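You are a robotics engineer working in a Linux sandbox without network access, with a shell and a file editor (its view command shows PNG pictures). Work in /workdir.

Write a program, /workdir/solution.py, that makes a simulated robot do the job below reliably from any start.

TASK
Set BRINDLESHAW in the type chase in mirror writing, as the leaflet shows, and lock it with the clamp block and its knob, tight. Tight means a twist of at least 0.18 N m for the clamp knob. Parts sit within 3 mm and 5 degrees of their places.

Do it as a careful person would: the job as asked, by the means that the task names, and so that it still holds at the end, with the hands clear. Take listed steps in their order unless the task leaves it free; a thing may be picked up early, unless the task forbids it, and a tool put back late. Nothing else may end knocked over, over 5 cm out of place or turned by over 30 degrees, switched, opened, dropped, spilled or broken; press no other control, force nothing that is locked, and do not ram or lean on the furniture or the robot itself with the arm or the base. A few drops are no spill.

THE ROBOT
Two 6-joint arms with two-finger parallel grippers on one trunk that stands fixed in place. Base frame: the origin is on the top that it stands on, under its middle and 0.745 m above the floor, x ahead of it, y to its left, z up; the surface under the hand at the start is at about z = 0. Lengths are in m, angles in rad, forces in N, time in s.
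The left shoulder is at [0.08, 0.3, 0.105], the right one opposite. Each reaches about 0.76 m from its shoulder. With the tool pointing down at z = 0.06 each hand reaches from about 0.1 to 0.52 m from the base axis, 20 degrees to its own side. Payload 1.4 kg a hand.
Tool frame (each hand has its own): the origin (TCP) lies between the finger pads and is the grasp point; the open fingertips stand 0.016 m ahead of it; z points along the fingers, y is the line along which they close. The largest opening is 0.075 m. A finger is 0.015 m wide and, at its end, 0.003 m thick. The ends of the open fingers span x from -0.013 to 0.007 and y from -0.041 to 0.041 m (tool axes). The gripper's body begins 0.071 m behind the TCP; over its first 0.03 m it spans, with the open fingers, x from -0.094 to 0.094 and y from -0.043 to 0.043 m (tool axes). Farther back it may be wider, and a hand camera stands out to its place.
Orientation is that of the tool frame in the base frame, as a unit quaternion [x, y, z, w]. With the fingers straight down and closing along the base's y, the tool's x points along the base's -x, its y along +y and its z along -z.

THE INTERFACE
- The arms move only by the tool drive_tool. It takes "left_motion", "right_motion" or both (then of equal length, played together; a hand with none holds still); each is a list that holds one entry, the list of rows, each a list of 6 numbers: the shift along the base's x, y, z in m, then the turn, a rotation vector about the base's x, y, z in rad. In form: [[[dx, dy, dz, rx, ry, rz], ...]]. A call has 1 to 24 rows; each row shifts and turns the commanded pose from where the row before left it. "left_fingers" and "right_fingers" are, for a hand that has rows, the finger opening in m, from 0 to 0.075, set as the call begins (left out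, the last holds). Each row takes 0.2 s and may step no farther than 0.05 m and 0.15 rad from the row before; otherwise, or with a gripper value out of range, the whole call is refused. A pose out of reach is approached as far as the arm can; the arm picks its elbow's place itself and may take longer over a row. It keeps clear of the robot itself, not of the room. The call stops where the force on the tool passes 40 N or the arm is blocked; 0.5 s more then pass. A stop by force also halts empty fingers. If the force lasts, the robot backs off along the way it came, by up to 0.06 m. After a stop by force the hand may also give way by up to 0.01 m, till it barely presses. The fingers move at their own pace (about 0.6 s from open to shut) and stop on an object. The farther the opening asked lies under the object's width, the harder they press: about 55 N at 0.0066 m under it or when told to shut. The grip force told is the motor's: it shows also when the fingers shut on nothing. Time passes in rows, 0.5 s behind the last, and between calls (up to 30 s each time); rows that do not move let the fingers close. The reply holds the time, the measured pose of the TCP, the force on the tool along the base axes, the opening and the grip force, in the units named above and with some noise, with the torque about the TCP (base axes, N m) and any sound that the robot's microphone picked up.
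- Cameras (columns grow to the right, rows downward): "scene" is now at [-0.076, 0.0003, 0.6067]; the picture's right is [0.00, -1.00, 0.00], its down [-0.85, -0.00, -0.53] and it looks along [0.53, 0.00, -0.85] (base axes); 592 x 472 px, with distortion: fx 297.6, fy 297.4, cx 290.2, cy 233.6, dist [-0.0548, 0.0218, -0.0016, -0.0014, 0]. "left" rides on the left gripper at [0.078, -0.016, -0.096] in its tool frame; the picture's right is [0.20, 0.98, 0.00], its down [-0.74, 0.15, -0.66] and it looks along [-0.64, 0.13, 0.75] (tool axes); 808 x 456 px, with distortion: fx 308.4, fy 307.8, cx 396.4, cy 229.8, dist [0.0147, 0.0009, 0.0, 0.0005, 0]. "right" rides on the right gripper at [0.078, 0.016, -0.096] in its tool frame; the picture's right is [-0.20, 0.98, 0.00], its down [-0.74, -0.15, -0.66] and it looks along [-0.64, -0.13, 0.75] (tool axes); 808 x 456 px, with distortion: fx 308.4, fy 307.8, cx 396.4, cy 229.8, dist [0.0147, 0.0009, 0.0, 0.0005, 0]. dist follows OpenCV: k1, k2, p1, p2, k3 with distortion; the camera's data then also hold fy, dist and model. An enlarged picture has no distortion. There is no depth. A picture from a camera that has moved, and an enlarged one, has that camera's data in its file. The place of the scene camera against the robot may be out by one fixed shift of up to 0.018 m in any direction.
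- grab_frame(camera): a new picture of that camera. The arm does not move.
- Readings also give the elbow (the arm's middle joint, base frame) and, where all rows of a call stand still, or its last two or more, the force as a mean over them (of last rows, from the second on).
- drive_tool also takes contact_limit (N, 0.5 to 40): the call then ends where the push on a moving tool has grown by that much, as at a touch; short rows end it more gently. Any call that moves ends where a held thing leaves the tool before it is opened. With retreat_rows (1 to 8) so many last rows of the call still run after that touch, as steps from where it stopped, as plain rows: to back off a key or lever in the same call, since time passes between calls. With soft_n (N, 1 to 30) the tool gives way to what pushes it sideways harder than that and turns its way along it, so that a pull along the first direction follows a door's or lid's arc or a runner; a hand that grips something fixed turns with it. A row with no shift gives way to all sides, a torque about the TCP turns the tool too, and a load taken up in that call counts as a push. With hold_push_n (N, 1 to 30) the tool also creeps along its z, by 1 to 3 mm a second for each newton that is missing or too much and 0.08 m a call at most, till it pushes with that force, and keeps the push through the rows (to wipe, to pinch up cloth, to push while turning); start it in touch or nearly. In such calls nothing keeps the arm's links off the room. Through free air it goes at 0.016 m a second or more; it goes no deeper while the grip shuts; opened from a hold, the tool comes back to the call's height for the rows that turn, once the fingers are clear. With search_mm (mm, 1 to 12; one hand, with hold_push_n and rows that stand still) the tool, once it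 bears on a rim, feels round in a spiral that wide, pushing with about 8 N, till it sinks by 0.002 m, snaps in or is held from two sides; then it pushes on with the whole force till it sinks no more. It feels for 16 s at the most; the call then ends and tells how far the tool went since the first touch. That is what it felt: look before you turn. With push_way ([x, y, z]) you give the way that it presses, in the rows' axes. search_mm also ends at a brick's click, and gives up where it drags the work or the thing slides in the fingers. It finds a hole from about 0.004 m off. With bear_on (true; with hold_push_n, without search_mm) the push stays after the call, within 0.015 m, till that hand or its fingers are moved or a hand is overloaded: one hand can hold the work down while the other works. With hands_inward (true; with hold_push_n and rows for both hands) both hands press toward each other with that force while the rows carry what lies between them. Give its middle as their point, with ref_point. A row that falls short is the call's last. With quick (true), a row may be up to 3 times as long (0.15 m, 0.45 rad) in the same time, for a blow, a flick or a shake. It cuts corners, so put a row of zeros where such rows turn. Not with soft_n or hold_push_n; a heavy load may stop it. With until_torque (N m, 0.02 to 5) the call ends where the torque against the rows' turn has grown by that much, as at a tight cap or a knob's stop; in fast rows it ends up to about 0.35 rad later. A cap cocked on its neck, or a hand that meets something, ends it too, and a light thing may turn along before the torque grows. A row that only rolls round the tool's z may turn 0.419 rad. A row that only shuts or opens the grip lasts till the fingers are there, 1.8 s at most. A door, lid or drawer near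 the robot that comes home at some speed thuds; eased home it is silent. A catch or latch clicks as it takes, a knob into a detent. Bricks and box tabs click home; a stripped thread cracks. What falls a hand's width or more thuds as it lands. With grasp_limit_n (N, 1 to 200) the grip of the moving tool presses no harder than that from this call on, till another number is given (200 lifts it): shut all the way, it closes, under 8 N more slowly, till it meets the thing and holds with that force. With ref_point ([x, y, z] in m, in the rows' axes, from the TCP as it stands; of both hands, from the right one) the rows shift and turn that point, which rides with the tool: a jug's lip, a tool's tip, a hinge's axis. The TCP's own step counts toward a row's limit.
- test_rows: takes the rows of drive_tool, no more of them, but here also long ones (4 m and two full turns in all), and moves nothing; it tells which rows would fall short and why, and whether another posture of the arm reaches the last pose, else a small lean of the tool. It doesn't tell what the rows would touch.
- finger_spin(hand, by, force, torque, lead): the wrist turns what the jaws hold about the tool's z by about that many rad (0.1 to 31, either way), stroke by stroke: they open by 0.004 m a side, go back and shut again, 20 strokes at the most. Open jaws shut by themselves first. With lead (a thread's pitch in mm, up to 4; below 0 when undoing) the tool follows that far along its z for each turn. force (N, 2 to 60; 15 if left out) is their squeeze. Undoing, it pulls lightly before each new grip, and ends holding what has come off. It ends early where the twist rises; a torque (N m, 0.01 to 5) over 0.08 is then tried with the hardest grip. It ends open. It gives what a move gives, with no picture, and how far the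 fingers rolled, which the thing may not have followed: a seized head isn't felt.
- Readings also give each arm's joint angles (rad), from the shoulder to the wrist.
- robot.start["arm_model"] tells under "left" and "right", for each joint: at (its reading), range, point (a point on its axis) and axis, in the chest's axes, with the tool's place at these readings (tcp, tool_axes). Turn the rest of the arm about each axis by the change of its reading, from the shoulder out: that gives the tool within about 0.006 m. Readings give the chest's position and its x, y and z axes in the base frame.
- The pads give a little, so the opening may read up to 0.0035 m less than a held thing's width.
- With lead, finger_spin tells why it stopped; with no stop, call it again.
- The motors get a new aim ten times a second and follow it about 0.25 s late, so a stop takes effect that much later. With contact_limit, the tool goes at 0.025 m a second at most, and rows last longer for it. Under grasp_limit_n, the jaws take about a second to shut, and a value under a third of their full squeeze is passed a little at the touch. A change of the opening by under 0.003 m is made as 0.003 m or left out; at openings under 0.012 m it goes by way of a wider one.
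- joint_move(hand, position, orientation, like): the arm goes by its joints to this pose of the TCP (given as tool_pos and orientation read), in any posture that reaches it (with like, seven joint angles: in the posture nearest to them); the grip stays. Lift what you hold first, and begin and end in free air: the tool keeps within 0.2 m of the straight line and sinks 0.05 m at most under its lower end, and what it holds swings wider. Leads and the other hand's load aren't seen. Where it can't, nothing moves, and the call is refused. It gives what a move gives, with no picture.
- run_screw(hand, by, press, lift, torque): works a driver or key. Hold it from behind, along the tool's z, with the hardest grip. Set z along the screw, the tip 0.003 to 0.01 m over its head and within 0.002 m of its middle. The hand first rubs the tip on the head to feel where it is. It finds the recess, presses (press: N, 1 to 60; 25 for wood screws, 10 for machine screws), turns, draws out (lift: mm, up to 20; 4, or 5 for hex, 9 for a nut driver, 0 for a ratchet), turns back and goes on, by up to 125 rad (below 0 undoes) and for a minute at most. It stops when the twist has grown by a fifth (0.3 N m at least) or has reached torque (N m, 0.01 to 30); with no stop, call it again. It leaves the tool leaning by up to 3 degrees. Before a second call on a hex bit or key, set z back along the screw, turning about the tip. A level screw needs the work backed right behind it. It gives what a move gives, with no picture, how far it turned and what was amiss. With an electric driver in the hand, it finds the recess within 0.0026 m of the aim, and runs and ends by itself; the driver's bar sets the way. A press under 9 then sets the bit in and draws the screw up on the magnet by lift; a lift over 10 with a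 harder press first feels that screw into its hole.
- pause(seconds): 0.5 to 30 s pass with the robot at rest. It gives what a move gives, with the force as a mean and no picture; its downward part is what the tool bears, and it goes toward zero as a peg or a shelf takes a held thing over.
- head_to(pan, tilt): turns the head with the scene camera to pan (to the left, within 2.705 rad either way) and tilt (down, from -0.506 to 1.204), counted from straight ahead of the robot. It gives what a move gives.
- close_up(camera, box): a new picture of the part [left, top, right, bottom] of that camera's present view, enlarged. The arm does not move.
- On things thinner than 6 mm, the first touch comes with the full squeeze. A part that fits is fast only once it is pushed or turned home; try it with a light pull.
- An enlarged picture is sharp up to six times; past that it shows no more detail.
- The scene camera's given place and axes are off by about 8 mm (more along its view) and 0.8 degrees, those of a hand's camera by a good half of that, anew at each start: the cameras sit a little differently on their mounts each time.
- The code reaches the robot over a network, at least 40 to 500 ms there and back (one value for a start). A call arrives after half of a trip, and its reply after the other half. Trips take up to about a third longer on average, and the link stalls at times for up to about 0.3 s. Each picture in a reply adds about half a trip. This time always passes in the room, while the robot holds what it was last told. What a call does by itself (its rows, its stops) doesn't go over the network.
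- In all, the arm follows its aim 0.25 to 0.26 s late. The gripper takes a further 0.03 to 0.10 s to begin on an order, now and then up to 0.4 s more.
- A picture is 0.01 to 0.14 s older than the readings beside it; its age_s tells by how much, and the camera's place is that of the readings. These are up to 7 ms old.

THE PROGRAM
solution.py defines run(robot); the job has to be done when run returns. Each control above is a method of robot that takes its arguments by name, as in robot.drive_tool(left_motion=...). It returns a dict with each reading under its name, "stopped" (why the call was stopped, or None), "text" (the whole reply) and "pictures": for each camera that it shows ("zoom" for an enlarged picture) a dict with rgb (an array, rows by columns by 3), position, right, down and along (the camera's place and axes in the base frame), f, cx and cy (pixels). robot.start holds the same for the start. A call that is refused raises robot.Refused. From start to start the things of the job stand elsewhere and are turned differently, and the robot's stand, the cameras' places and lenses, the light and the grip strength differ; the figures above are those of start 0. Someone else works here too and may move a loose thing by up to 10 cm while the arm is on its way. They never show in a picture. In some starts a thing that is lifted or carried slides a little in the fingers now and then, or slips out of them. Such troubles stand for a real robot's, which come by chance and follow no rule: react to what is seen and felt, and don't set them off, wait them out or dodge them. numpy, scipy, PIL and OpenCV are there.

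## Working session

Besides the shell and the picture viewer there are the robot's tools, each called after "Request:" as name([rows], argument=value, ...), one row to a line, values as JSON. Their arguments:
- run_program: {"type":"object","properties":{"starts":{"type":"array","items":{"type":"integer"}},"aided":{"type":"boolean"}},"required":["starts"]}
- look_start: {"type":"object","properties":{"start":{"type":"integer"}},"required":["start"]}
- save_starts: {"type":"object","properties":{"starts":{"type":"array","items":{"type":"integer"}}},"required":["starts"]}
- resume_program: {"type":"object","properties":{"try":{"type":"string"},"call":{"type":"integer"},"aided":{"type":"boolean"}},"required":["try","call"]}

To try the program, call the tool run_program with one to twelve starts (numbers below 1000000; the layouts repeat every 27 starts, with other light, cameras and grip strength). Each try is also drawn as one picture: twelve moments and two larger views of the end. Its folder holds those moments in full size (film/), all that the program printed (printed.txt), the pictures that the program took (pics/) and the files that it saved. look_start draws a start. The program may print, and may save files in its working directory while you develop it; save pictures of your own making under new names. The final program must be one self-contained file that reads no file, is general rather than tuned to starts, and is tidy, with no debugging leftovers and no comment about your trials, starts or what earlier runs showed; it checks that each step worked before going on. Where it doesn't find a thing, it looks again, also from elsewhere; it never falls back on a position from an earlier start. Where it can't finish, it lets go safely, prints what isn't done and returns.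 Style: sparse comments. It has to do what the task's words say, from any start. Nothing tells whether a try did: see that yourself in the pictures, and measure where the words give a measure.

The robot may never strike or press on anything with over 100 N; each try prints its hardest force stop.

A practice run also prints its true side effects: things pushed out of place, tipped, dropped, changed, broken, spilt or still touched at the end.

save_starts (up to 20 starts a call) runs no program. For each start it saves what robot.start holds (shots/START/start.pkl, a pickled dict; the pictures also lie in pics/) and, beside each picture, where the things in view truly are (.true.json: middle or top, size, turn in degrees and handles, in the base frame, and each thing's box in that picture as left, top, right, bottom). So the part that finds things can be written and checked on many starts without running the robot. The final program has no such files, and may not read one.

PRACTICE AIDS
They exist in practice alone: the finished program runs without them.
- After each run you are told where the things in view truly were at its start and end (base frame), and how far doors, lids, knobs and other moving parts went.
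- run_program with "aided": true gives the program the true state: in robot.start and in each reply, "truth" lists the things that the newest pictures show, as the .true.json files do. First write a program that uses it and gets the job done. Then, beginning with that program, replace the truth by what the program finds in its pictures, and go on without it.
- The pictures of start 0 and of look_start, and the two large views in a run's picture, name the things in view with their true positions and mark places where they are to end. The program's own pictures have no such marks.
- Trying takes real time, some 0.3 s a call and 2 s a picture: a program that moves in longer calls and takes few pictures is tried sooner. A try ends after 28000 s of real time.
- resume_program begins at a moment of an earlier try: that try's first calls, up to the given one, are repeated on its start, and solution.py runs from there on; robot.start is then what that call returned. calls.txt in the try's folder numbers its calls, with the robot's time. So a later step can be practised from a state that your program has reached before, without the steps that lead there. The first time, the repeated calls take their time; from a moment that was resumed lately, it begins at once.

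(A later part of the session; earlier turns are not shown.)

```bash
cd /workdir; for s in 9 27 28 31 34 40; do echo == $s; grep -E "TROUBLE|STOPPED|FALLEN|DROPPING|direct|relay|SET|ASKEW|knob down|pull" runs/026_start$s/notes.txt | cut -c1-150; done
```

```text
== 9
63 direct block right 0.69 [ 3.1 -0.0 -0.5]
74 DROPPING block [ 1.0 22.6  0.0]
77 TROUBLE test drop
82 FALLEN right block 0.78 148 [ 330.4 -161.6    0.9] [  -0.4   -1.6 -161.5]
82 direct block right 0.82 [ 3.1 -0.0 -0.3]
84 FALLEN right block 0.96 102 [ 330.2 -162.1    1.2] [  -1.4   -1.0 -161.8]
113 SET block [ 0.8 -0.1  0.8  0.2 -0.5  0.0]
113 direct knob right 1.02 [0.0 2.8 0.0]
126 DROPPING knob [-11.2   8.5   0.0]
129 TROUBLE test drop
135 FALLEN right knob1 0.85 60 [ 441.3 -354.8    0.6] [ 13.7 -40.9  22.7]
135 ASKEW knob1 8221 [ 13.7 -40.9  22.7] [ 441.3 -354.8    0.6]
135 relay knob1 right 6.5 [-0.0 -2.8 -0.0] 0.13 [300.0 -20.0]
137 FALLEN right knob1 0.82 61 [ 443.2 -359.3   -0.3] [ -6.4 -43.8  15.1]
156 FALLEN right knob1 0.81 60 [300.1 -20.2  -0.7] [ -0.6   0.2 -59.6]
156 direct knob1 right 0.0 [-0.0 -2.5 -0.0]
158 FALLEN right knob1 0.89 68 [301.6 -20.7   0.1] [  0.5   0.7 -59.7]
176 FALLEN right knob 0.97 82 [337.9 -22.3   0.9] [ -0.1   0.9 -18.7]
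176 direct knob right 0.97 [-2.1  2.1  0.3]
178 FALLEN right knob 0.97 82 [336.6 -22.1  -1.8] [ 0.0  0.8 11.5]
200 knob down [-1.6 -0.3 -1.9] [(-91.0, [0.42, -0.113, 0.02]), (-111.0, [0.421, -0.016, 0.048])]
205 pull 0.3 [-3.7 -3.4 -5.7]
208 SET knob [ 1.2  2.8  5.7  0.2 -0.3  6.8]
== 27
67 relay block right 0.67 [0.0 2.8 0.0] 2.11 [320.0   0.0]
76 DROPPING block [16.2 13.0  0.0]
79 TROUBLE test drop
84 FALLEN right block3 0.8 131 [390.3   5.7   1.0] [ 0.5 -0.4 56.6]
84 relay block3 right 0.61 [ 2.1 -2.1  0.3] 0.48 [280.0  60.0]
87 FALLEN right block3 0.75 110 [388.9   6.8   0.5] [ 1.1  2.4 56.7]
106 FALLEN right block3 0.7 81 [281.4  79.1   7.0] [   0.6   -3.0 -119.8]
106 direct block3 right 0.32 [ 3.0 -0.0 -1.0]
108 FALLEN right block3 0.8 123 [281.4  83.9  -4.0] [   2.0    1.0 -119.3]
127 FALLEN right block 0.94 84 [355.9  40.3   0.3] [  -2.7   -1.0 -124.9]
127 direct block right 1.67 [ 3.1 -0.0 -0.5]
129 FALLEN right block 0.8 148 [359.6  41.6  -1.1] [  -0.7    1.5 -125.4]
166 SET block [-0.5  0.4 -0.1  0.1  0.1 -0.0]
166 direct knob left 1.35 [3.1 0.0 0.0]
178 DROPPING knob [-16.3  14.5   0.0]
181 TROUBLE test drop
187 FALLEN left knob4 0.73 69 [168.4 -80.6  -0.7] [ 0.4 -0.9 -2.5]
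187 relay knob4 left 0.31 [3.1 0.0 0.0] 0.25 [220.0 280.0]
189 FALLEN left knob4 0.72 56 [167.5 -81.8  -2.4] [  0.7  -0.0 -12.8]
204 FALLEN left knob4 0.68 68 [217.7 281.8  -0.2] [ 1.6 -0.7 98.6]
204 direct knob4 left 0.15 [-0.0 -2.5 -0.0]
207 FALLEN left knob4 0.68 56 [216.5 283.8  -2.9] [-0.6  0.9 92.9]
223 FALLEN left knob1 0.68 70 [215.5 343.3   0.8] [ 0.2 -2.6 86.9]
223 direct knob1 left 0.13 [-0.0 -2.5 -0.0]
225 FALLEN left knob1 0.87 67 [217.7 339.0   3.9] [ 0.0 -0.0 88.5]
241 FALLEN left knob 0.91 82 [239.8 221.5   2.5] [0.2 0.3 2.3]
241 direct knob left 1.35 [2.2 2.2 0.0]
243 FALLEN left knob 0.94 82 [240.1 221.1  -2.4] [ 0.5 -0.3  3.9]
261 knob down [-0.5  0.4 -1.3] [(-75.0, [0.193, 0.12, 0.02]), (131.0, [0.169, 0.214, 0.048])]
268 SET knob [  0.1   1.5   5.0  -0.3  -0.4 177.5]
464 STOPPED stopped in row 12 (left hand): the held thing left the tool; the commanded pose is now the measured one [ 48.3  -6.7  11.8  22.9 -30.2  32
== 28
75 direct block left 0.08 [3.1 0.0 0.0]
85 DROPPING block [  0.2 -22.6   0.0]
88 TROUBLE test drop
93 FALLEN left block1 0.78 140 [172.4  62.5   3.6] [ 0.5  0.2 63.3]
93 direct block1 left 0.01 [-0.0 -2.5 -0.0]
96 FALLEN left block1 0.85 63 [175.4  61.2   6.7] [ 0.4 -0.1 63.3]
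116 FALLEN left block 0.92 123 [161.0  -3.8   0.8] [-1.0  0.1 -2.2]
116 direct block right 0.24 [3.1 0.0 0.0]
121 FALLEN right block 0.92 102 [169.1  -1.5   7.1] [ 0.6  1.7 -2.6]
159 SET block [ 0.8  0.1  0.7 -0.0  0.3 -0.4]
159 direct knob left 0.58 [ 2.1  2.1 -0.3]
174 DROPPING knob [ 26.6 -13.5   0.0]
177 TROUBLE test drop
183 FALLEN left knob1 0.85 75 [265.0  29.0   1.0] [ -57.5  -23.2 -151.9]
183 ASKEW knob1 7527 [ -57.4  -23.2 -151.8] [265.0  29.0   1.0]
183 direct knob1 left 0.77 [-0.0 -2.5 -0.0]
185 FALLEN left knob1 0.85 60 [263.6  27.8   2.0] [ -58.7  -23.0 -151.6]
207 FALLEN left knob 0.92 82 [159.5   0.9   0.1] [ 0.9 -0.5  3.5]
207 direct knob right 0.19 [0.0 3.1 0.0]
212 FALLEN right knob 0.96 82 [159.4   3.8  -5.0] [ 0.3  0.3 -8.1]
232 knob down [ 0.0  1.2 -2.4] [(1.0, [0.231, -0.092, 0.02]), (149.0, [0.134, -0.094, 0.048])]
239 SET knob [  0.7  -1.1   6.0  -0.1   0.1 -54.6]
== 31
73 direct block left 0.6 [0.0 2.8 0.0]
83 DROPPING block [14.5 -1.5  0.0]
86 TROUBLE test drop
91 FALLEN left block 0.98 121 [391.0 197.4   0.3] [  -0.7   -0.1 -101.3]
91 direct block left 0.91 [0.0 2.8 0.0]
93 FALLEN left block 0.95 139 [390.7 198.6  -0.1] [  -0.8    0.5 -101.3]
111 direct block right 0.32 [ 3.1 -0.0 -0.5]
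132 TROUBLE block cannot be set from here
143 direct block right 0.62 [ 3.1 -0.0 -0.5]
158 TROUBLE block cannot be set from here
169 direct block right 0.9 [ 3.1 -0.0 -0.5]
204 SET block [ 0.4  0.2 -0.0  0.4  0.2  0.1]
204 direct knob right 0.63 [-2.6  1.5  0.4]
213 DROPPING knob [ -7.3 -27.6   0.0]
216 TROUBLE test drop
222 FALLEN right knob 0.96 82 [ 142.5 -155.2   -2.4] [ -0.5  -0.0 -18.1]
222 direct knob right 0.56 [ 3.1 -0.0 -0.5]
224 FALLEN right knob 0.97 82 [ 142.3 -155.6   -0.7] [-0.8  0.2 -9.5]
245 knob down [ 0.8  0.0 -1.2] [(-102.0, [0.165, 0.035, 0.02]), (0.0, [0.185, 0.127, 0.049])]
250 pull 0.4 [ 0.8 -1.6 -3.8]
253 SET knob [ -1.4   3.6   5.2   0.4   0.1 -38.9]
== 34
67 direct block left 0.43 [ 3.1 -0.0 -0.3]
82 DROPPING block [ 17.5 -22.9   0.0]
85 TROUBLE test drop
90 FALLEN left block3 0.83 96 [455.2 280.5   3.7] [  1.2  -0.2 -27.8]
90 relay block3 left 1.24 [-2.1 -2.1 -0.3] 0.39 [320.0 300.0]
93 FALLEN left block3 0.8 67 [454.8 278.0   5.6] [ -3.7   0.3 -28.3]
113 FALLEN left block3 0.84 77 [317.2 301.0   1.1] [  1.0   1.5 150.5]
113 direct block3 left 0.32 [ 3.0 -0.0 -1.0]
115 FALLEN left block3 0.92 123 [322.5 300.1   0.6] [ -1.5   0.5 150.1]
134 FALLEN left block 0.93 84 [339.4 258.9   0.8] [  -3.6   -0.3 -178.9]
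134 direct block left 0.0 [3.1 0.0 0.0]
136 FALLEN left block 0.9 102 [341.1 258.5   0.1] [  -1.2    1.3 -179.0]
175 SET block [ 0.9  0.1  0.5  0.2 -0.5 -0.1]
175 direct knob left 0.51 [0.0 3.1 0.0]
187 DROPPING knob [ 10.7 -29.6   0.0]
190 TROUBLE test drop
196 FALLEN left knob 0.95 82 [414.9 168.0  -4.8] [-0.1  0.6  6.2]
196 direct knob left 0.5 [2.2 2.2 0.0]
198 FALLEN left knob 0.96 82 [413.8 163.6  -2.6] [-0.5 -0.5 -2.0]
225 knob down [-0.5 -0.3 -1.4] [(-82.0, [0.243, 0.211, 0.02]), (140.0, [0.229, 0.307, 0.048])]
232 SET knob [  -0.9    0.8    5.2    0.5    0.1 -120.5]
403 TROUBLE knob is not alone between the fingers
406 SET knob [   1.7   -0.3    0.8    0.5   -0.0 -125.6]
== 40
62 direct block left 0.15 [3.1 0.0 0.0]
73 DROPPING block [ -0.6 -22.5   0.0]
76 TROUBLE test drop
81 FALLEN left block1 0.86 136 [369.3 224.4   1.9] [1.2 0.1 5.9]
81 relay block1 left 0.3 [2.2 2.2 0.0] 0.46 [240.0 200.0]
83 FALLEN left block1 0.75 103 [370.2 223.6   7.2] [-1.4 -0.9  4.9]
100 FALLEN left block1 0.8 102 [255.4 223.8  -0.5] [  3.8   2.9 119.6]
100 direct block1 left 0.33 [ 3.0 -0.0 -1.0]
104 FALLEN left block1 0.89 123 [268.4 225.2   1.3] [ -1.3  -0.7 119.7]
123 FALLEN left block 0.98 84 [403.4 242.4   2.7] [  1.1  -1.0 150.0]
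123 direct block left 1.18 [ 3.1 -0.0 -0.3]
125 FALLEN left block 0.94 102 [402.1 243.8  -2.4] [  0.6  -1.3 150.3]
153 SET block [ 0.5 -0.1  0.8 -0.2 -0.2 -0.2]
153 direct knob right 0.89 [-0.7  2.8  0.1]
173 DROPPING knob [20.9  6.9  0.0]
176 TROUBLE test drop
182 FALLEN right knob1 0.86 74 [411.0  23.4   2.6] [ -5.9 -45.7 -41.7]
182 ASKEW knob1 7430 [ -5.9 -45.7 -41.7] [411.0  23.4   2.6]
182 direct knob1 right 0.82 [-0.0 -2.5 -0.0]
184 FALLEN right knob1 0.85 61 [406.2  19.0   2.1] [-25.5 -38.2 -50.0]
207 FALLEN right knob 0.97 82 [180.4 200.3   6.0] [ 0.6 -0.6  8.1]
207 direct knob left 0.85 [2.7 1.6 0.0]
212 FALLEN left knob 0.8 82 [175.6 187.5  -5.0] [  0.7   0.4 -13.4]
243 knob down [ 0.7 -1.5 -2.7] [(-2.0, [0.172, 0.123, 0.02]), (-129.0, [0.076, 0.127, 0.048])]
250 SET knob [ -0.7  -0.0   6.0  -0.2  -0.2 -92.8]
```

```bash
cd /workdir; grep -E "stroke|knob grip|TROUBLE|^[0-9]+ knob \[|final|MOVED" runs/026_start34/notes.txt | cut -c1-175 | awk 'NR<400' | sed -n 3,140p
```

```text
243 knob grip 0.0281 11.6
244 stroke 0 False 1.0 [ 2.7  0.0 -0.7] 0.02 [(-82.0, [0.243, 0.211, 0.02]), (35.0, [0.229, 0.307, 0.048])]
247 knob [230.4 305.3  38.1] miss [-0.7 -0.8 -0.3  0.1  0.2  0.1]
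248 knob grip 0.0281 13.8
249 stroke 1 False 1.9 [ 2.3  0.6 -0.1] 0.08 [(-82.0, [0.243, 0.211, 0.02]), (-14.0, [0.229, 0.307, 0.048])]
251 knob [230.4 305.3  37.9] miss [ 0.3 -1.5 -0.6  0.1  0.1  0.1]
252 knob grip 0.0281 13.5
253 stroke 2 False 2.8 [ 2.0 -0.4 -0.1] 0.07 [(-82.0, [0.243, 0.211, 0.02]), (-63.0, [0.229, 0.307, 0.047])]
255 knob [230.4 305.3  37.8] miss [-1.5 -1.5 -1.2 -0.0  0.1 -0.2]
256 knob grip 0.0281 12.6
257 stroke 3 False 3.6 [ 2.1 -0.6  0.5] 0.06 [(-82.0, [0.243, 0.211, 0.02]), (-113.0, [0.229, 0.307, 0.047])]
259 knob [230.4 305.3  37.7] miss [-2.0 -1.2 -2.0  0.1  0.0  0.1]
261 knob grip 0.0277 10.4
262 stroke 4 False 4.5 [ 2.1  0.6 -1.9] 0.09 [(-82.0, [0.243, 0.211, 0.02]), (-163.0, [0.229, 0.307, 0.047])]
265 knob [230.5 305.4  37.6] miss [-1.1 -1.9 -2.5 -0.1 -0.0 -0.0]
267 knob grip 0.0274 11.3
268 stroke 5 False 5.4 [ 2.5 -0.6 -1.1] 0.08 [(-82.0, [0.243, 0.211, 0.02]), (147.0, [0.229, 0.307, 0.047])]
270 knob [230.5 305.4  37.4] miss [-1.1 -2.9 -2.5  0.2  0.1 -0.0]
272 knob grip 0.0266 14.3
273 stroke 6 False 6.2 [ 2.1 -0.1 -1.0] 0.11 [(-82.0, [0.243, 0.211, 0.02]), (96.0, [0.229, 0.307, 0.047])]
275 knob [230.5 305.4  37.3] miss [-1.2 -2.7 -2.7  0.0  0.0 -0.0]
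277 knob grip 0.0262 14.0
278 stroke 7 False 7.1 [ 3.7  0.3 -2.4] 0.08 [(-82.0, [0.243, 0.211, 0.02]), (48.0, [0.229, 0.307, 0.047])]
280 knob [230.5 305.4  37.2] miss [-1.2 -2.5 -4.1  0.0  0.2 -0.0]
282 knob grip 0.027 7.8
283 stroke 8 False 8.0 [ 2.4 -0.7 -2.0] 0.06 [(-82.0, [0.243, 0.211, 0.02]), (3.0, [0.229, 0.307, 0.047])]
286 knob [230.6 305.3  37.1] miss [ 0.3 -3.0 -3.9 -0.4  0.0  0.2]
288 knob grip 0.0262 13.4
289 stroke 9 False 8.8 [ 1.7  0.9 -1.3] 0.06 [(-82.0, [0.242, 0.211, 0.02]), (-43.0, [0.229, 0.307, 0.046])]
291 knob [230.6 305.3  37.0] miss [-0.8 -3.5 -4.0 -0.4  0.0  0.1]
293 knob grip 0.027 8.7
294 stroke 10 False 9.7 [ 2.5  0.2 -2.8] 0.08 [(-82.0, [0.242, 0.211, 0.02]), (-88.0, [0.229, 0.307, 0.046])]
296 knob [230.6 305.3  36.8] miss [-1.0 -5.3 -4.4 -0.1  0.1  0.1]
298 knob grip 0.027 7.6
299 stroke 11 False 10.6 [ 3.4  0.7 -1.9] 0.07 [(-82.0, [0.242, 0.211, 0.02]), (-133.0, [0.229, 0.307, 0.046])]
301 knob [230.6 305.3  36.7] miss [-1.3 -4.5 -5.1 -0.2  0.1  0.4]
303 knob grip 0.0266 7.6
304 stroke 12 False 11.4 [ 2.3 -0.6 -2.4] 0.09 [(-82.0, [0.242, 0.211, 0.02]), (-178.0, [0.229, 0.307, 0.046])]
307 knob [230.6 305.4  36.6] miss [-1.4 -5.7 -5.7  0.1  0.2  0.1]
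309 knob grip 0.0266 7.8
310 stroke 13 False 12.3 [ 3.3  1.4 -2.6] 0.05 [(-82.0, [0.242, 0.211, 0.02]), (137.0, [0.228, 0.307, 0.046])]
312 knob [230.6 305.4  36.4] miss [-1.9 -6.0 -5.6  0.1  0.2  0.1]
314 knob grip 0.027 7.8
315 stroke 14 False 13.2 [ 2.7  1.5 -0.4] 0.05 [(-82.0, [0.242, 0.211, 0.02]), (92.0, [0.228, 0.307, 0.046])]
317 knob [230.6 305.4  36.3] miss [-1.2 -6.3 -6.5 -0.0  0.2  0.1]
319 knob grip 0.0262 12.5
320 stroke 15 False 14.0 [ 2.3 -0.5 -3.0] 0.04 [(-82.0, [0.242, 0.211, 0.02]), (46.0, [0.228, 0.306, 0.046])]
322 knob [230.6 305.4  36.1] miss [-1.6 -7.8 -7.4 -0.2  0.3  0.1]
324 knob grip 0.027 7.6
325 stroke 16 False 14.9 [ 3.0  0.1 -2.0] 0.08 [(-82.0, [0.242, 0.211, 0.02]), (2.0, [0.228, 0.306, 0.046])]
328 knob [230.2 305.2  36.1] miss [-0.7 -5.8 -7.2 -0.4  0.4 -0.0]
330 knob grip 0.0266 13.7
331 stroke 17 False 15.8 [ 1.6  0.5 -4.3] 0.09 [(-82.0, [0.242, 0.211, 0.02]), (-45.0, [0.228, 0.306, 0.045])]
333 knob [230.2 305.2  35.9] miss [-0.3 -7.2 -7.5 -0.4  0.1  0.4]
335 knob grip 0.027 7.7
336 stroke 18 False 16.7 [ 2.6  0.1 -1.6] 0.06 [(-82.0, [0.242, 0.211, 0.02]), (-88.0, [0.228, 0.306, 0.045])]
338 knob [230.2 305.2  35.8] miss [-1.4 -7.8 -7.3 -0.4  0.3  0.1]
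340 knob grip 0.0266 13.7
341 stroke 19 False 17.5 [ 4.5  0.1 -3.3] 0.05 [(-82.0, [0.242, 0.211, 0.02]), (-134.0, [0.228, 0.306, 0.045])]
343 knob [230.2 305.2  35.7] miss [-1.0 -7.1 -7.9 -0.3  0.5  0.5]
345 knob grip 0.0266 14.4
346 stroke 20 False 18.4 [ 1.8  0.3 -1.8] 0.08 [(-81.0, [0.242, 0.211, 0.02]), (-179.0, [0.227, 0.306, 0.045])]
349 knob [229.7 305.3  35.6] miss [-2.3 -6.3 -8.5 -0.2  0.4  0.2]
351 knob grip 0.0266 13.4
352 stroke 21 False 19.3 [ 3.4  0.4 -1.1] 0.07 [(-81.0, [0.242, 0.211, 0.02]), (135.0, [0.227, 0.306, 0.045])]
354 knob [229.7 305.3  35.4] miss [-1.8 -8.1 -8.6 -0.2  0.4  0.4]
356 knob grip 0.027 7.0
357 stroke 22 False 20.2 [ 4.1  0.8 -1.6] 0.04 [(-81.0, [0.241, 0.211, 0.02]), (92.0, [0.227, 0.306, 0.045])]
359 knob [229.7 305.3  35.3] miss [-0.9 -8.5 -9.1 -0.3  0.3  0.6]
361 knob grip 0.0266 13.4
362 stroke 23 False 21.1 [ 2.1  0.2 -2.3] 0.1 [(-81.0, [0.241, 0.211, 0.02]), (46.0, [0.227, 0.306, 0.045])]
364 knob [229.7 305.3  35.2] miss [-0.5 -8.9 -9.5 -0.1  0.6  0.4]
366 knob grip 0.0266 13.2
367 stroke 24 False 21.9 [ 2.7  0.9 -0.1] 0.09 [(-81.0, [0.241, 0.211, 0.02]), (1.0, [0.227, 0.306, 0.045])]
370 knob [229.2 305.2  35.0] miss [-1.1 -8.2 -9.9 -0.2  0.4 -0.0]
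372 knob grip 0.0266 14.1
373 stroke 25 False 22.8 [ 3.2  0.1 -1.2] 0.07 [(-81.0, [0.241, 0.211, 0.02]), (-44.0, [0.226, 0.306, 0.044])]
375 knob [229.2 305.2  34.9] miss [ -0.8  -8.4 -10.0  -0.4  -0.0   0.2]
377 knob grip 0.0266 12.3
378 stroke 26 False 23.7 [ 2.3 -0.2 -2.4] 0.04 [(-81.0, [0.241, 0.211, 0.02]), (-88.0, [0.226, 0.306, 0.044])]
380 knob [229.2 305.2  34.8] miss [  0.3  -9.0 -10.1  -0.3   0.6   0.4]
382 knob grip 0.0266 13.3
383 stroke 27 False 24.6 [ 3.4  0.1 -2.1] 0.02 [(-81.0, [0.241, 0.211, 0.02]), (-133.0, [0.226, 0.306, 0.044])]
385 knob [229.2 305.2  34.6] miss [ -1.0  -9.3 -11.6  -0.2   0.4   0.4]
387 knob grip 0.0262 12.5
388 stroke 28 False 25.4 [ 1.9 -0.2 -2.0] 0.08 [(-81.0, [0.241, 0.211, 0.02]), (-177.0, [0.226, 0.306, 0.044])]
391 knob [228.4 305.1  34.6] miss [ -0.8  -8.2 -10.7  -0.6   0.3   0.3]
393 knob grip 0.0262 12.7
394 stroke 29 False 26.3 [ 3.9  0.3 -2.5] 0.09 [(-81.0, [0.241, 0.211, 0.02]), (138.0, [0.225, 0.306, 0.044])]
396 knob [228.4 305.1  34.5] miss [ -0.9  -8.8 -10.6  -0.6   0.1   0.2]
398 knob grip 0.0262 12.8
399 stroke 30 False 27.2 [ 2.0 -0.6 -2.1] 0.06 [(-81.0, [0.24, 0.211, 0.02]), (93.0, [0.225, 0.306, 0.044])]
401 knob [228.4 305.1  34.3] miss [  1.2  -8.5 -12.1  -0.4   0.3   0.4]
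403 knob grip 0.0 15.8
403 TROUBLE knob is not alone between the fingers
419 knob grip 0.0266 13.1
420 stroke 0 False 28.0 [ 4.7  1.2 -3.4] 0.08 [(-81.0, [0.24, 0.211, 0.02]), (48.0, [0.225, 0.306, 0.044])]
423 knob [227.0 304.8  34.2] miss [ 2.2 -6.3 -5.2  0.2  0.6  0.8]
425 knob grip 0.027 13.5
426 stroke 1 False 28.9 [ 3.3  1.8 -3.4] 0.07 [(-81.0, [0.24, 0.211, 0.02]), (3.0, [0.224, 0.306, 0.044])]
428 knob [227.0 304.8  34.0] miss [ 0.7 -8.6 -5.6  0.3  0.6  0.5]
430 knob grip 0.0266 12.3
431 stroke 2 False 29.8 [ 3.3 -0.1 -1.7] 0.07 [(-80.0, [0.24, 0.211, 0.02]), (-43.0, [0.224, 0.306, 0.043])]
433 knob [227.0 304.8  33.9] miss [ 2.4 -6.3 -6.0  0.2  0.9  0.7]
435 knob grip 0.027 13.4
436 stroke 3 False 30.6 [ 4.5  0.5 -3.2] 0.05 [(-80.0, [0.239, 0.211, 0.02]), (-87.0, [0.223, 0.306, 0.043])]
438 knob [227.0 304.8  33.7] miss [ 1.3 -8.3 -5.0  0.3  0.9  0.5]
440 knob grip 0.0266 12.6
441 stroke 4 False 31.5 [ 4.5  1.3 -2.8] 0.06 [(-80.0, [0.239, 0.211, 0.02]), (-133.0, [0.223, 0.306, 0.043])]
444 knob [225.7 304.7  33.6] miss [ 0.2 -5.4 -5.2 -0.1  0.5  0.7]
446 knob grip 0.027 13.4
447 stroke 5 False 32.4 [ 5.6  0.4 -3.3] 0.05 [(-80.0, [0.239, 0.211, 0.02]), (-178.0, [0.222, 0.306, 0.043])]
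449 knob [225.7 304.7  33.5] miss [ 0.1 -8.6 -4.5  0.2  0.7  0.9]
451 knob grip 0.027 13.5
452 stroke 6 False 33.3 [ 3.8  0.6 -4.7] 0.08 [(-80.0, [0.239, 0.211, 0.02]), (137.0, [0.222, 0.306, 0.043])]
454 knob [225.7 304.7  33.3] miss [ 0.9 -7.5 -5.2  0.3  0.8  0.7]
456 knob grip 0.0274 7.2
457 stroke 7 False 34.1 [ 3.1  1.3 -1.8] 0.04 [(-80.0, [0.239, 0.21, 0.02]), (93.0, [0.222, 0.306, 0.043])]
459 knob [225.7 304.7  33.2] miss [ 0.2 -9.3 -3.1  0.1  0.5  0.7]
461 knob grip 0.0262 13.4
462 stroke 8 False 35.0 [2.9 0.3 0.3] 0.05 [(-80.0, [0.238, 0.21, 0.02]), (46.0, [0.222, 0.306, 0.043])]
465 knob [224.7 304.6  33.3] miss [-0.5 -6.7 -4.4 -0.1  0.6  0.8]
467 knob grip 0.027 13.6
468 stroke 9 False 35.9 [ 3.4 -1.0 -3.0] 0.07 [(-80.0, [0.238, 0.21, 0.02]), (1.0, [0.221, 0.306, 0.043])]
471 knob [224.1 304.5  33.3] miss [ 0.1 -8.1 -3.3  0.2  0.8  0.4]
474 final 0.0 [ 4.7  2.3 -0.3] 0.06 [-45.8  38.9  10.3 -17.8 -17.7 -40.2] [(-80.0, [0.238, 0.21, 0.02]), (5.0, [0.22, 0.305, 0.043])]
475 final -0.035 [ 4.9  3.5 -0.2] 0.06 [-46.0  40.8   8.3 -22.3 -14.8 -43.3] [(-79.0, [0.237, 0.21, 0.02]), (3.0, [0.219, 0.305, 0.043])]
476 final -0.07 [3.3 2.7 0.2] 0.11 [-45.2  39.4   9.4 -23.8 -13.3 -39.8] [(-79.0, [0.237, 0.21, 0.02]), (1.0, [0.219, 0.305, 0.043])]
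477 final -0.105 [ 3.6  3.5 -0.1] 0.08 [-50.0  44.1   6.8 -22.4 -16.2 -44.6] [(-79.0, [0.237, 0.21, 0.02]), (-1.0, [0.218, 0.305, 0.043])]
478 final -0.14 [ 4.0  1.3 -0.3] 0.05 [-47.9  36.1  10.8 -24.9 -14.3 -44.3] [(-79.0, [0.237, 0.21, 0.02]), (-3.0, [0.219, 0.305, 0.043])]
480 knob [224.1 304.5  33.2] miss [-0.1 -7.0 -3.9 -0.1  0.4  0.5]
482 knob grip 0.0274 10.8
483 stroke 10 False 36.9 [ 4.2  1.1 -1.5] 0.1 [(-79.0, [0.237, 0.21, 0.02]), (-43.0, [0.219, 0.305, 0.042])]
486 knob [222.3 304.3  33.2] miss [-0.5 -5.6 -4.4 -0.0  0.7  0.7]
489 final 0.0 [ 5.8  1.9 -3.4] 0.09 [-47.1  33.4   8.9 -16.7 -19.4 -42.5] [(-79.0, [0.236, 0.21, 0.02]), (-40.0, [0.218, 0.305, 0.043])]
490 final -0.035 [ 4.5  0.6 -4.3] 0.05 [-46.5  39.4   6.2 -15.7 -17.9 -39.2] [(-79.0, [0.236, 0.21, 0.02]), (-42.0, [0.218, 0.305, 0.043])]
491 final -0.07 [ 3.8  2.8 -1.4] 0.04 [-46.9  37.2   6.9 -15.9 -18.2 -44.1] [(-79.0, [0.236, 0.21, 0.02]), (-44.0, [0.218, 0.305, 0.043])]
492 final -0.105 [ 4.8  2.3 -2.8] 0.05 [-46.6  31.4   8.7 -18.5 -16.2 -45.7] [(-79.0, [0.236, 0.21, 0.02]), (-46.0, [0.217, 0.305, 0.042])]
```

```bash
cd /workdir; sed -n '/^456/,$p' runs/026_start27/notes.txt | cut -c1-200 | head -50; sed -n '/^111 /,/^145 /p' runs/026_start31/notes.txt | cut -c1-160
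```

```text
456 final -0.035 [-3.1  2.7  0.0] 0.04 [ 76.2  -7.5   1.7 -16.6   1.0  57.3] [(-76.0, [0.193, 0.12, 0.02]), (157.0, [0.169, 0.214, 0.042])]
457 final -0.07 [-0.8  1.7 -2.0] 0.07 [ 69.4  -5.7   2.1 -16.4  -4.6  47.8] [(-76.0, [0.193, 0.12, 0.02]), (155.0, [0.169, 0.214, 0.042])]
458 final -0.105 [-1.5  2.5 -1.3] 0.07 [ 71.3 -10.3   3.5 -15.9  -3.8  51.4] [(-76.0, [0.193, 0.12, 0.02]), (153.0, [0.169, 0.214, 0.042])]
459 final -0.14 [-1.3  1.7 -0.9] 0.07 [ 74.2 -10.4   2.9 -15.0  -0.4  49.1] [(-76.0, [0.193, 0.12, 0.02]), (151.0, [0.169, 0.214, 0.042])]
461 knob [159.7 216.2  33.6] miss [-8.0  0.1 -0.5 -0.8  0.3 -0.8]
463 knob grip 0.0262 11.1
464 STOPPED stopped in row 12 (left hand): the held thing left the tool; the commanded pose is now the measured one [ 48.3  -6.7  11.8  22.9 -30.2  32.2]
464 stroke 35 True 37.6 [2.0 1.1 1.2] -0.03 [(-75.0, [0.193, 0.12, 0.02]), (122.0, [0.169, 0.214, 0.042])]
467 follow knob 0.96 0.99 81 [ 0.1 -0.3  0.5  0.0 -0.0  2.1]
467    truth knob [  6.8   6.5   0.7 -14.7] 
467 knob [159.8 216.3  33.7] miss [ 1.1 -0.3  1.4  0.0 -0.2 -0.1]
469 final 0.0 [-3.1 -0.1  0.3] 0.15 [  1.3   9.0 -12.3  -8.0  -0.6 -15.4] [(-75.0, [0.193, 0.12, 0.02]), (120.0, [0.169, 0.214, 0.042])]
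470 final -0.035 [-1.2  0.1 -1.0] 0.15 [ -0.4   9.2 -12.0 -10.1  -1.3 -26.3] [(-75.0, [0.193, 0.12, 0.02]), (119.0, [0.169, 0.214, 0.042])]
471 final -0.07 [-1.8  0.5 -0.9] 0.14 [ -3.1   8.5 -10.9 -12.1  -2.0 -31.8] [(-76.0, [0.193, 0.12, 0.02]), (117.0, [0.169, 0.214, 0.042])]
472 final -0.105 [-1.1 -0.1 -0.1] 0.19 [  0.7  11.8 -12.4 -12.2  -0.2 -35.1] [(-76.0, [0.193, 0.12, 0.02]), (116.0, [0.169, 0.214, 0.042])]
473 final -0.14 [-0.6 -0.7 -1.6] 0.18 [  0.7  11.0 -11.7 -13.6  -0.9 -41.3] [(-76.0, [0.193, 0.12, 0.02]), (114.0, [0.169, 0.214, 0.042])]
474 final -0.175 [-0.9  0.0 -2.0] 0.2 [  2.8   9.6 -11.2 -12.5  -0.1 -35.3] [(-76.0, [0.193, 0.12, 0.02]), (112.0, [0.169, 0.214, 0.042])]
475 final -0.21 [-1.2  0.5 -1.4] 0.23 [  4.5   7.6 -10.6 -13.9   0.6 -41.2] [(-76.0, [0.193, 0.12, 0.02]), (110.0, [0.169, 0.214, 0.042])]
476 final -0.245 [-1.7  0.4 -1.7] 0.27 [  7.7   9.6 -11.6 -13.3   2.6 -39.3] [(-76.0, [0.193, 0.12, 0.02]), (108.0, [0.169, 0.214, 0.042])]
477 final -0.28 [-1.8  0.8  0.2] 0.25 [  7.2  11.3 -12.7 -12.4   1.6 -39.2] [(-76.0, [0.193, 0.12, 0.02]), (106.0, [0.169, 0.214, 0.042])]
478 final -0.315 [-1.2 -0.1 -1.5] 0.32 [  8.7  11.7 -12.8 -12.7   2.1 -43.3] [(-76.0, [0.193, 0.12, 0.02]), (105.0, [0.169, 0.214, 0.042])]
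479 final -0.35 [-3.2  1.3 -0.6] 0.4 [ 12.4  11.3 -12.7 -13.6   4.1 -46.2] [(-76.0, [0.193, 0.12, 0.02]), (103.0, [0.169, 0.214, 0.042])]
480 final -0.385 [-2.0  0.3 -2.4] 0.4 [ 10.0   6.5  -9.8 -14.6   1.9 -44.2] [(-76.0, [0.193, 0.12, 0.02]), (102.0, [0.169, 0.214, 0.042])]
481 final -0.42 [-1.8  0.9  0.1] 0.43 [ 12.3   8.4 -11.0 -15.2   2.2 -52.8] [(-76.0, [0.193, 0.12, 0.02]), (101.0, [0.169, 0.214, 0.042])]
490 reset aim [-0.5  0.8 -0.8 -0.0 -0.0 -0.5]
490 route left 0 19 0.01
111 follow block 0.97 0.95 139 [-0.3  0.2  1.5 -0.5 -0.7  0.3]
111    truth block [-5.9 -2.8  0.2  0.2] 
111 direct block right 0.32 [ 3.1 -0.0 -0.5]
111 route left 0 22 0.025
113 route right 0 29 0.025
116 follow block 0.89 0.83 118 [ 3.3 -4.2  7.1 -1.1  0.7 -0.2]
116    truth block [-4.0 -3.1  0.3  0.0] 
117 settle [-0.8 -0.3  0.3] [-0.2  5.5 -8.0  7.6  1.9  2.5]
118 settle [-0.4  0.1  0.4] [ 0.1  1.1 -0.7  0.2  2.1 -0.1]
119 follow block 0.91 0.86 109 [-0.8 -1.3  0.3 -0.2  0.4  0.1]
119    truth block [-3.9 -3.2  0.3  0.0] 
120 settle [-0.3 -0.6 -1.6] [ 0.8 -0.8 -5.2  3.0  1.7  2.1]
121 settle [0.0 0.9 1.5] [-0.9  2.8 -0.1  2.4 -1.8 -3.4]
122 follow block 0.89 0.85 135 [ 0.1 -0.1  0.3 -0.1  0.1 -0.0]
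122    truth block [-3.8 -3.2  0.3  0.0] 
123 settle [-0.5 -0.0 -0.3] [-1.6 -1.6  1.3 -2.3 -2.3  0.8]
124 follow block 0.9 0.87 135 [ 0.2 -0.2  0.1 -0.0  0.0  0.0]
124    truth block [-3.7 -3.2  0.3  0.0] 
125 at grasp [ 0.1 -0.4 -0.8 -0.1  0.2 -0.0] [-0.5  2.1 -3.8  3.3  0.5  0.6]
126 gripped 0.0204 49.4
128 held block 1 0.81 82 [-1.2 -0.0  0.1 -0.4  0.3 -0.2]
128 grip low, front 10.0 19.3
128 route right 0 4 0.025
131 follow chase 0.89 0.89 235 [-2.5 -0.1  2.2 -0.7  0.5 -0.1]
131    truth chase [-1.8 -1.3  0.5  1.1] 
132 held block 1 0.82 95 [ 1.2 -0.1  0.7  0.2 -0.1  0.2]
132 grip low, front 9.3 20.1
132 TROUBLE block cannot be set from here
134 grip low, front 9.3 20.1
134 route right 0 10 0.025
137 held block 1 0.82 95 [-1.2 -0.1 -0.7 -0.6  0.3  0.0]
143 follow block 0.83 0.7 148 [ 0.3  0.9  0.5 -0.7  0.4  0.1]
143    truth block [-1.4 -2.3 -0.0  0.4] 
143 direct block right 0.62 [ 3.1 -0.0 -0.5]
143 route right 0 1 0.025
145 follow block 0.86 0.76 118 [-0.0  0.6  0.9 -0.3 -0.4 -0.3]
```

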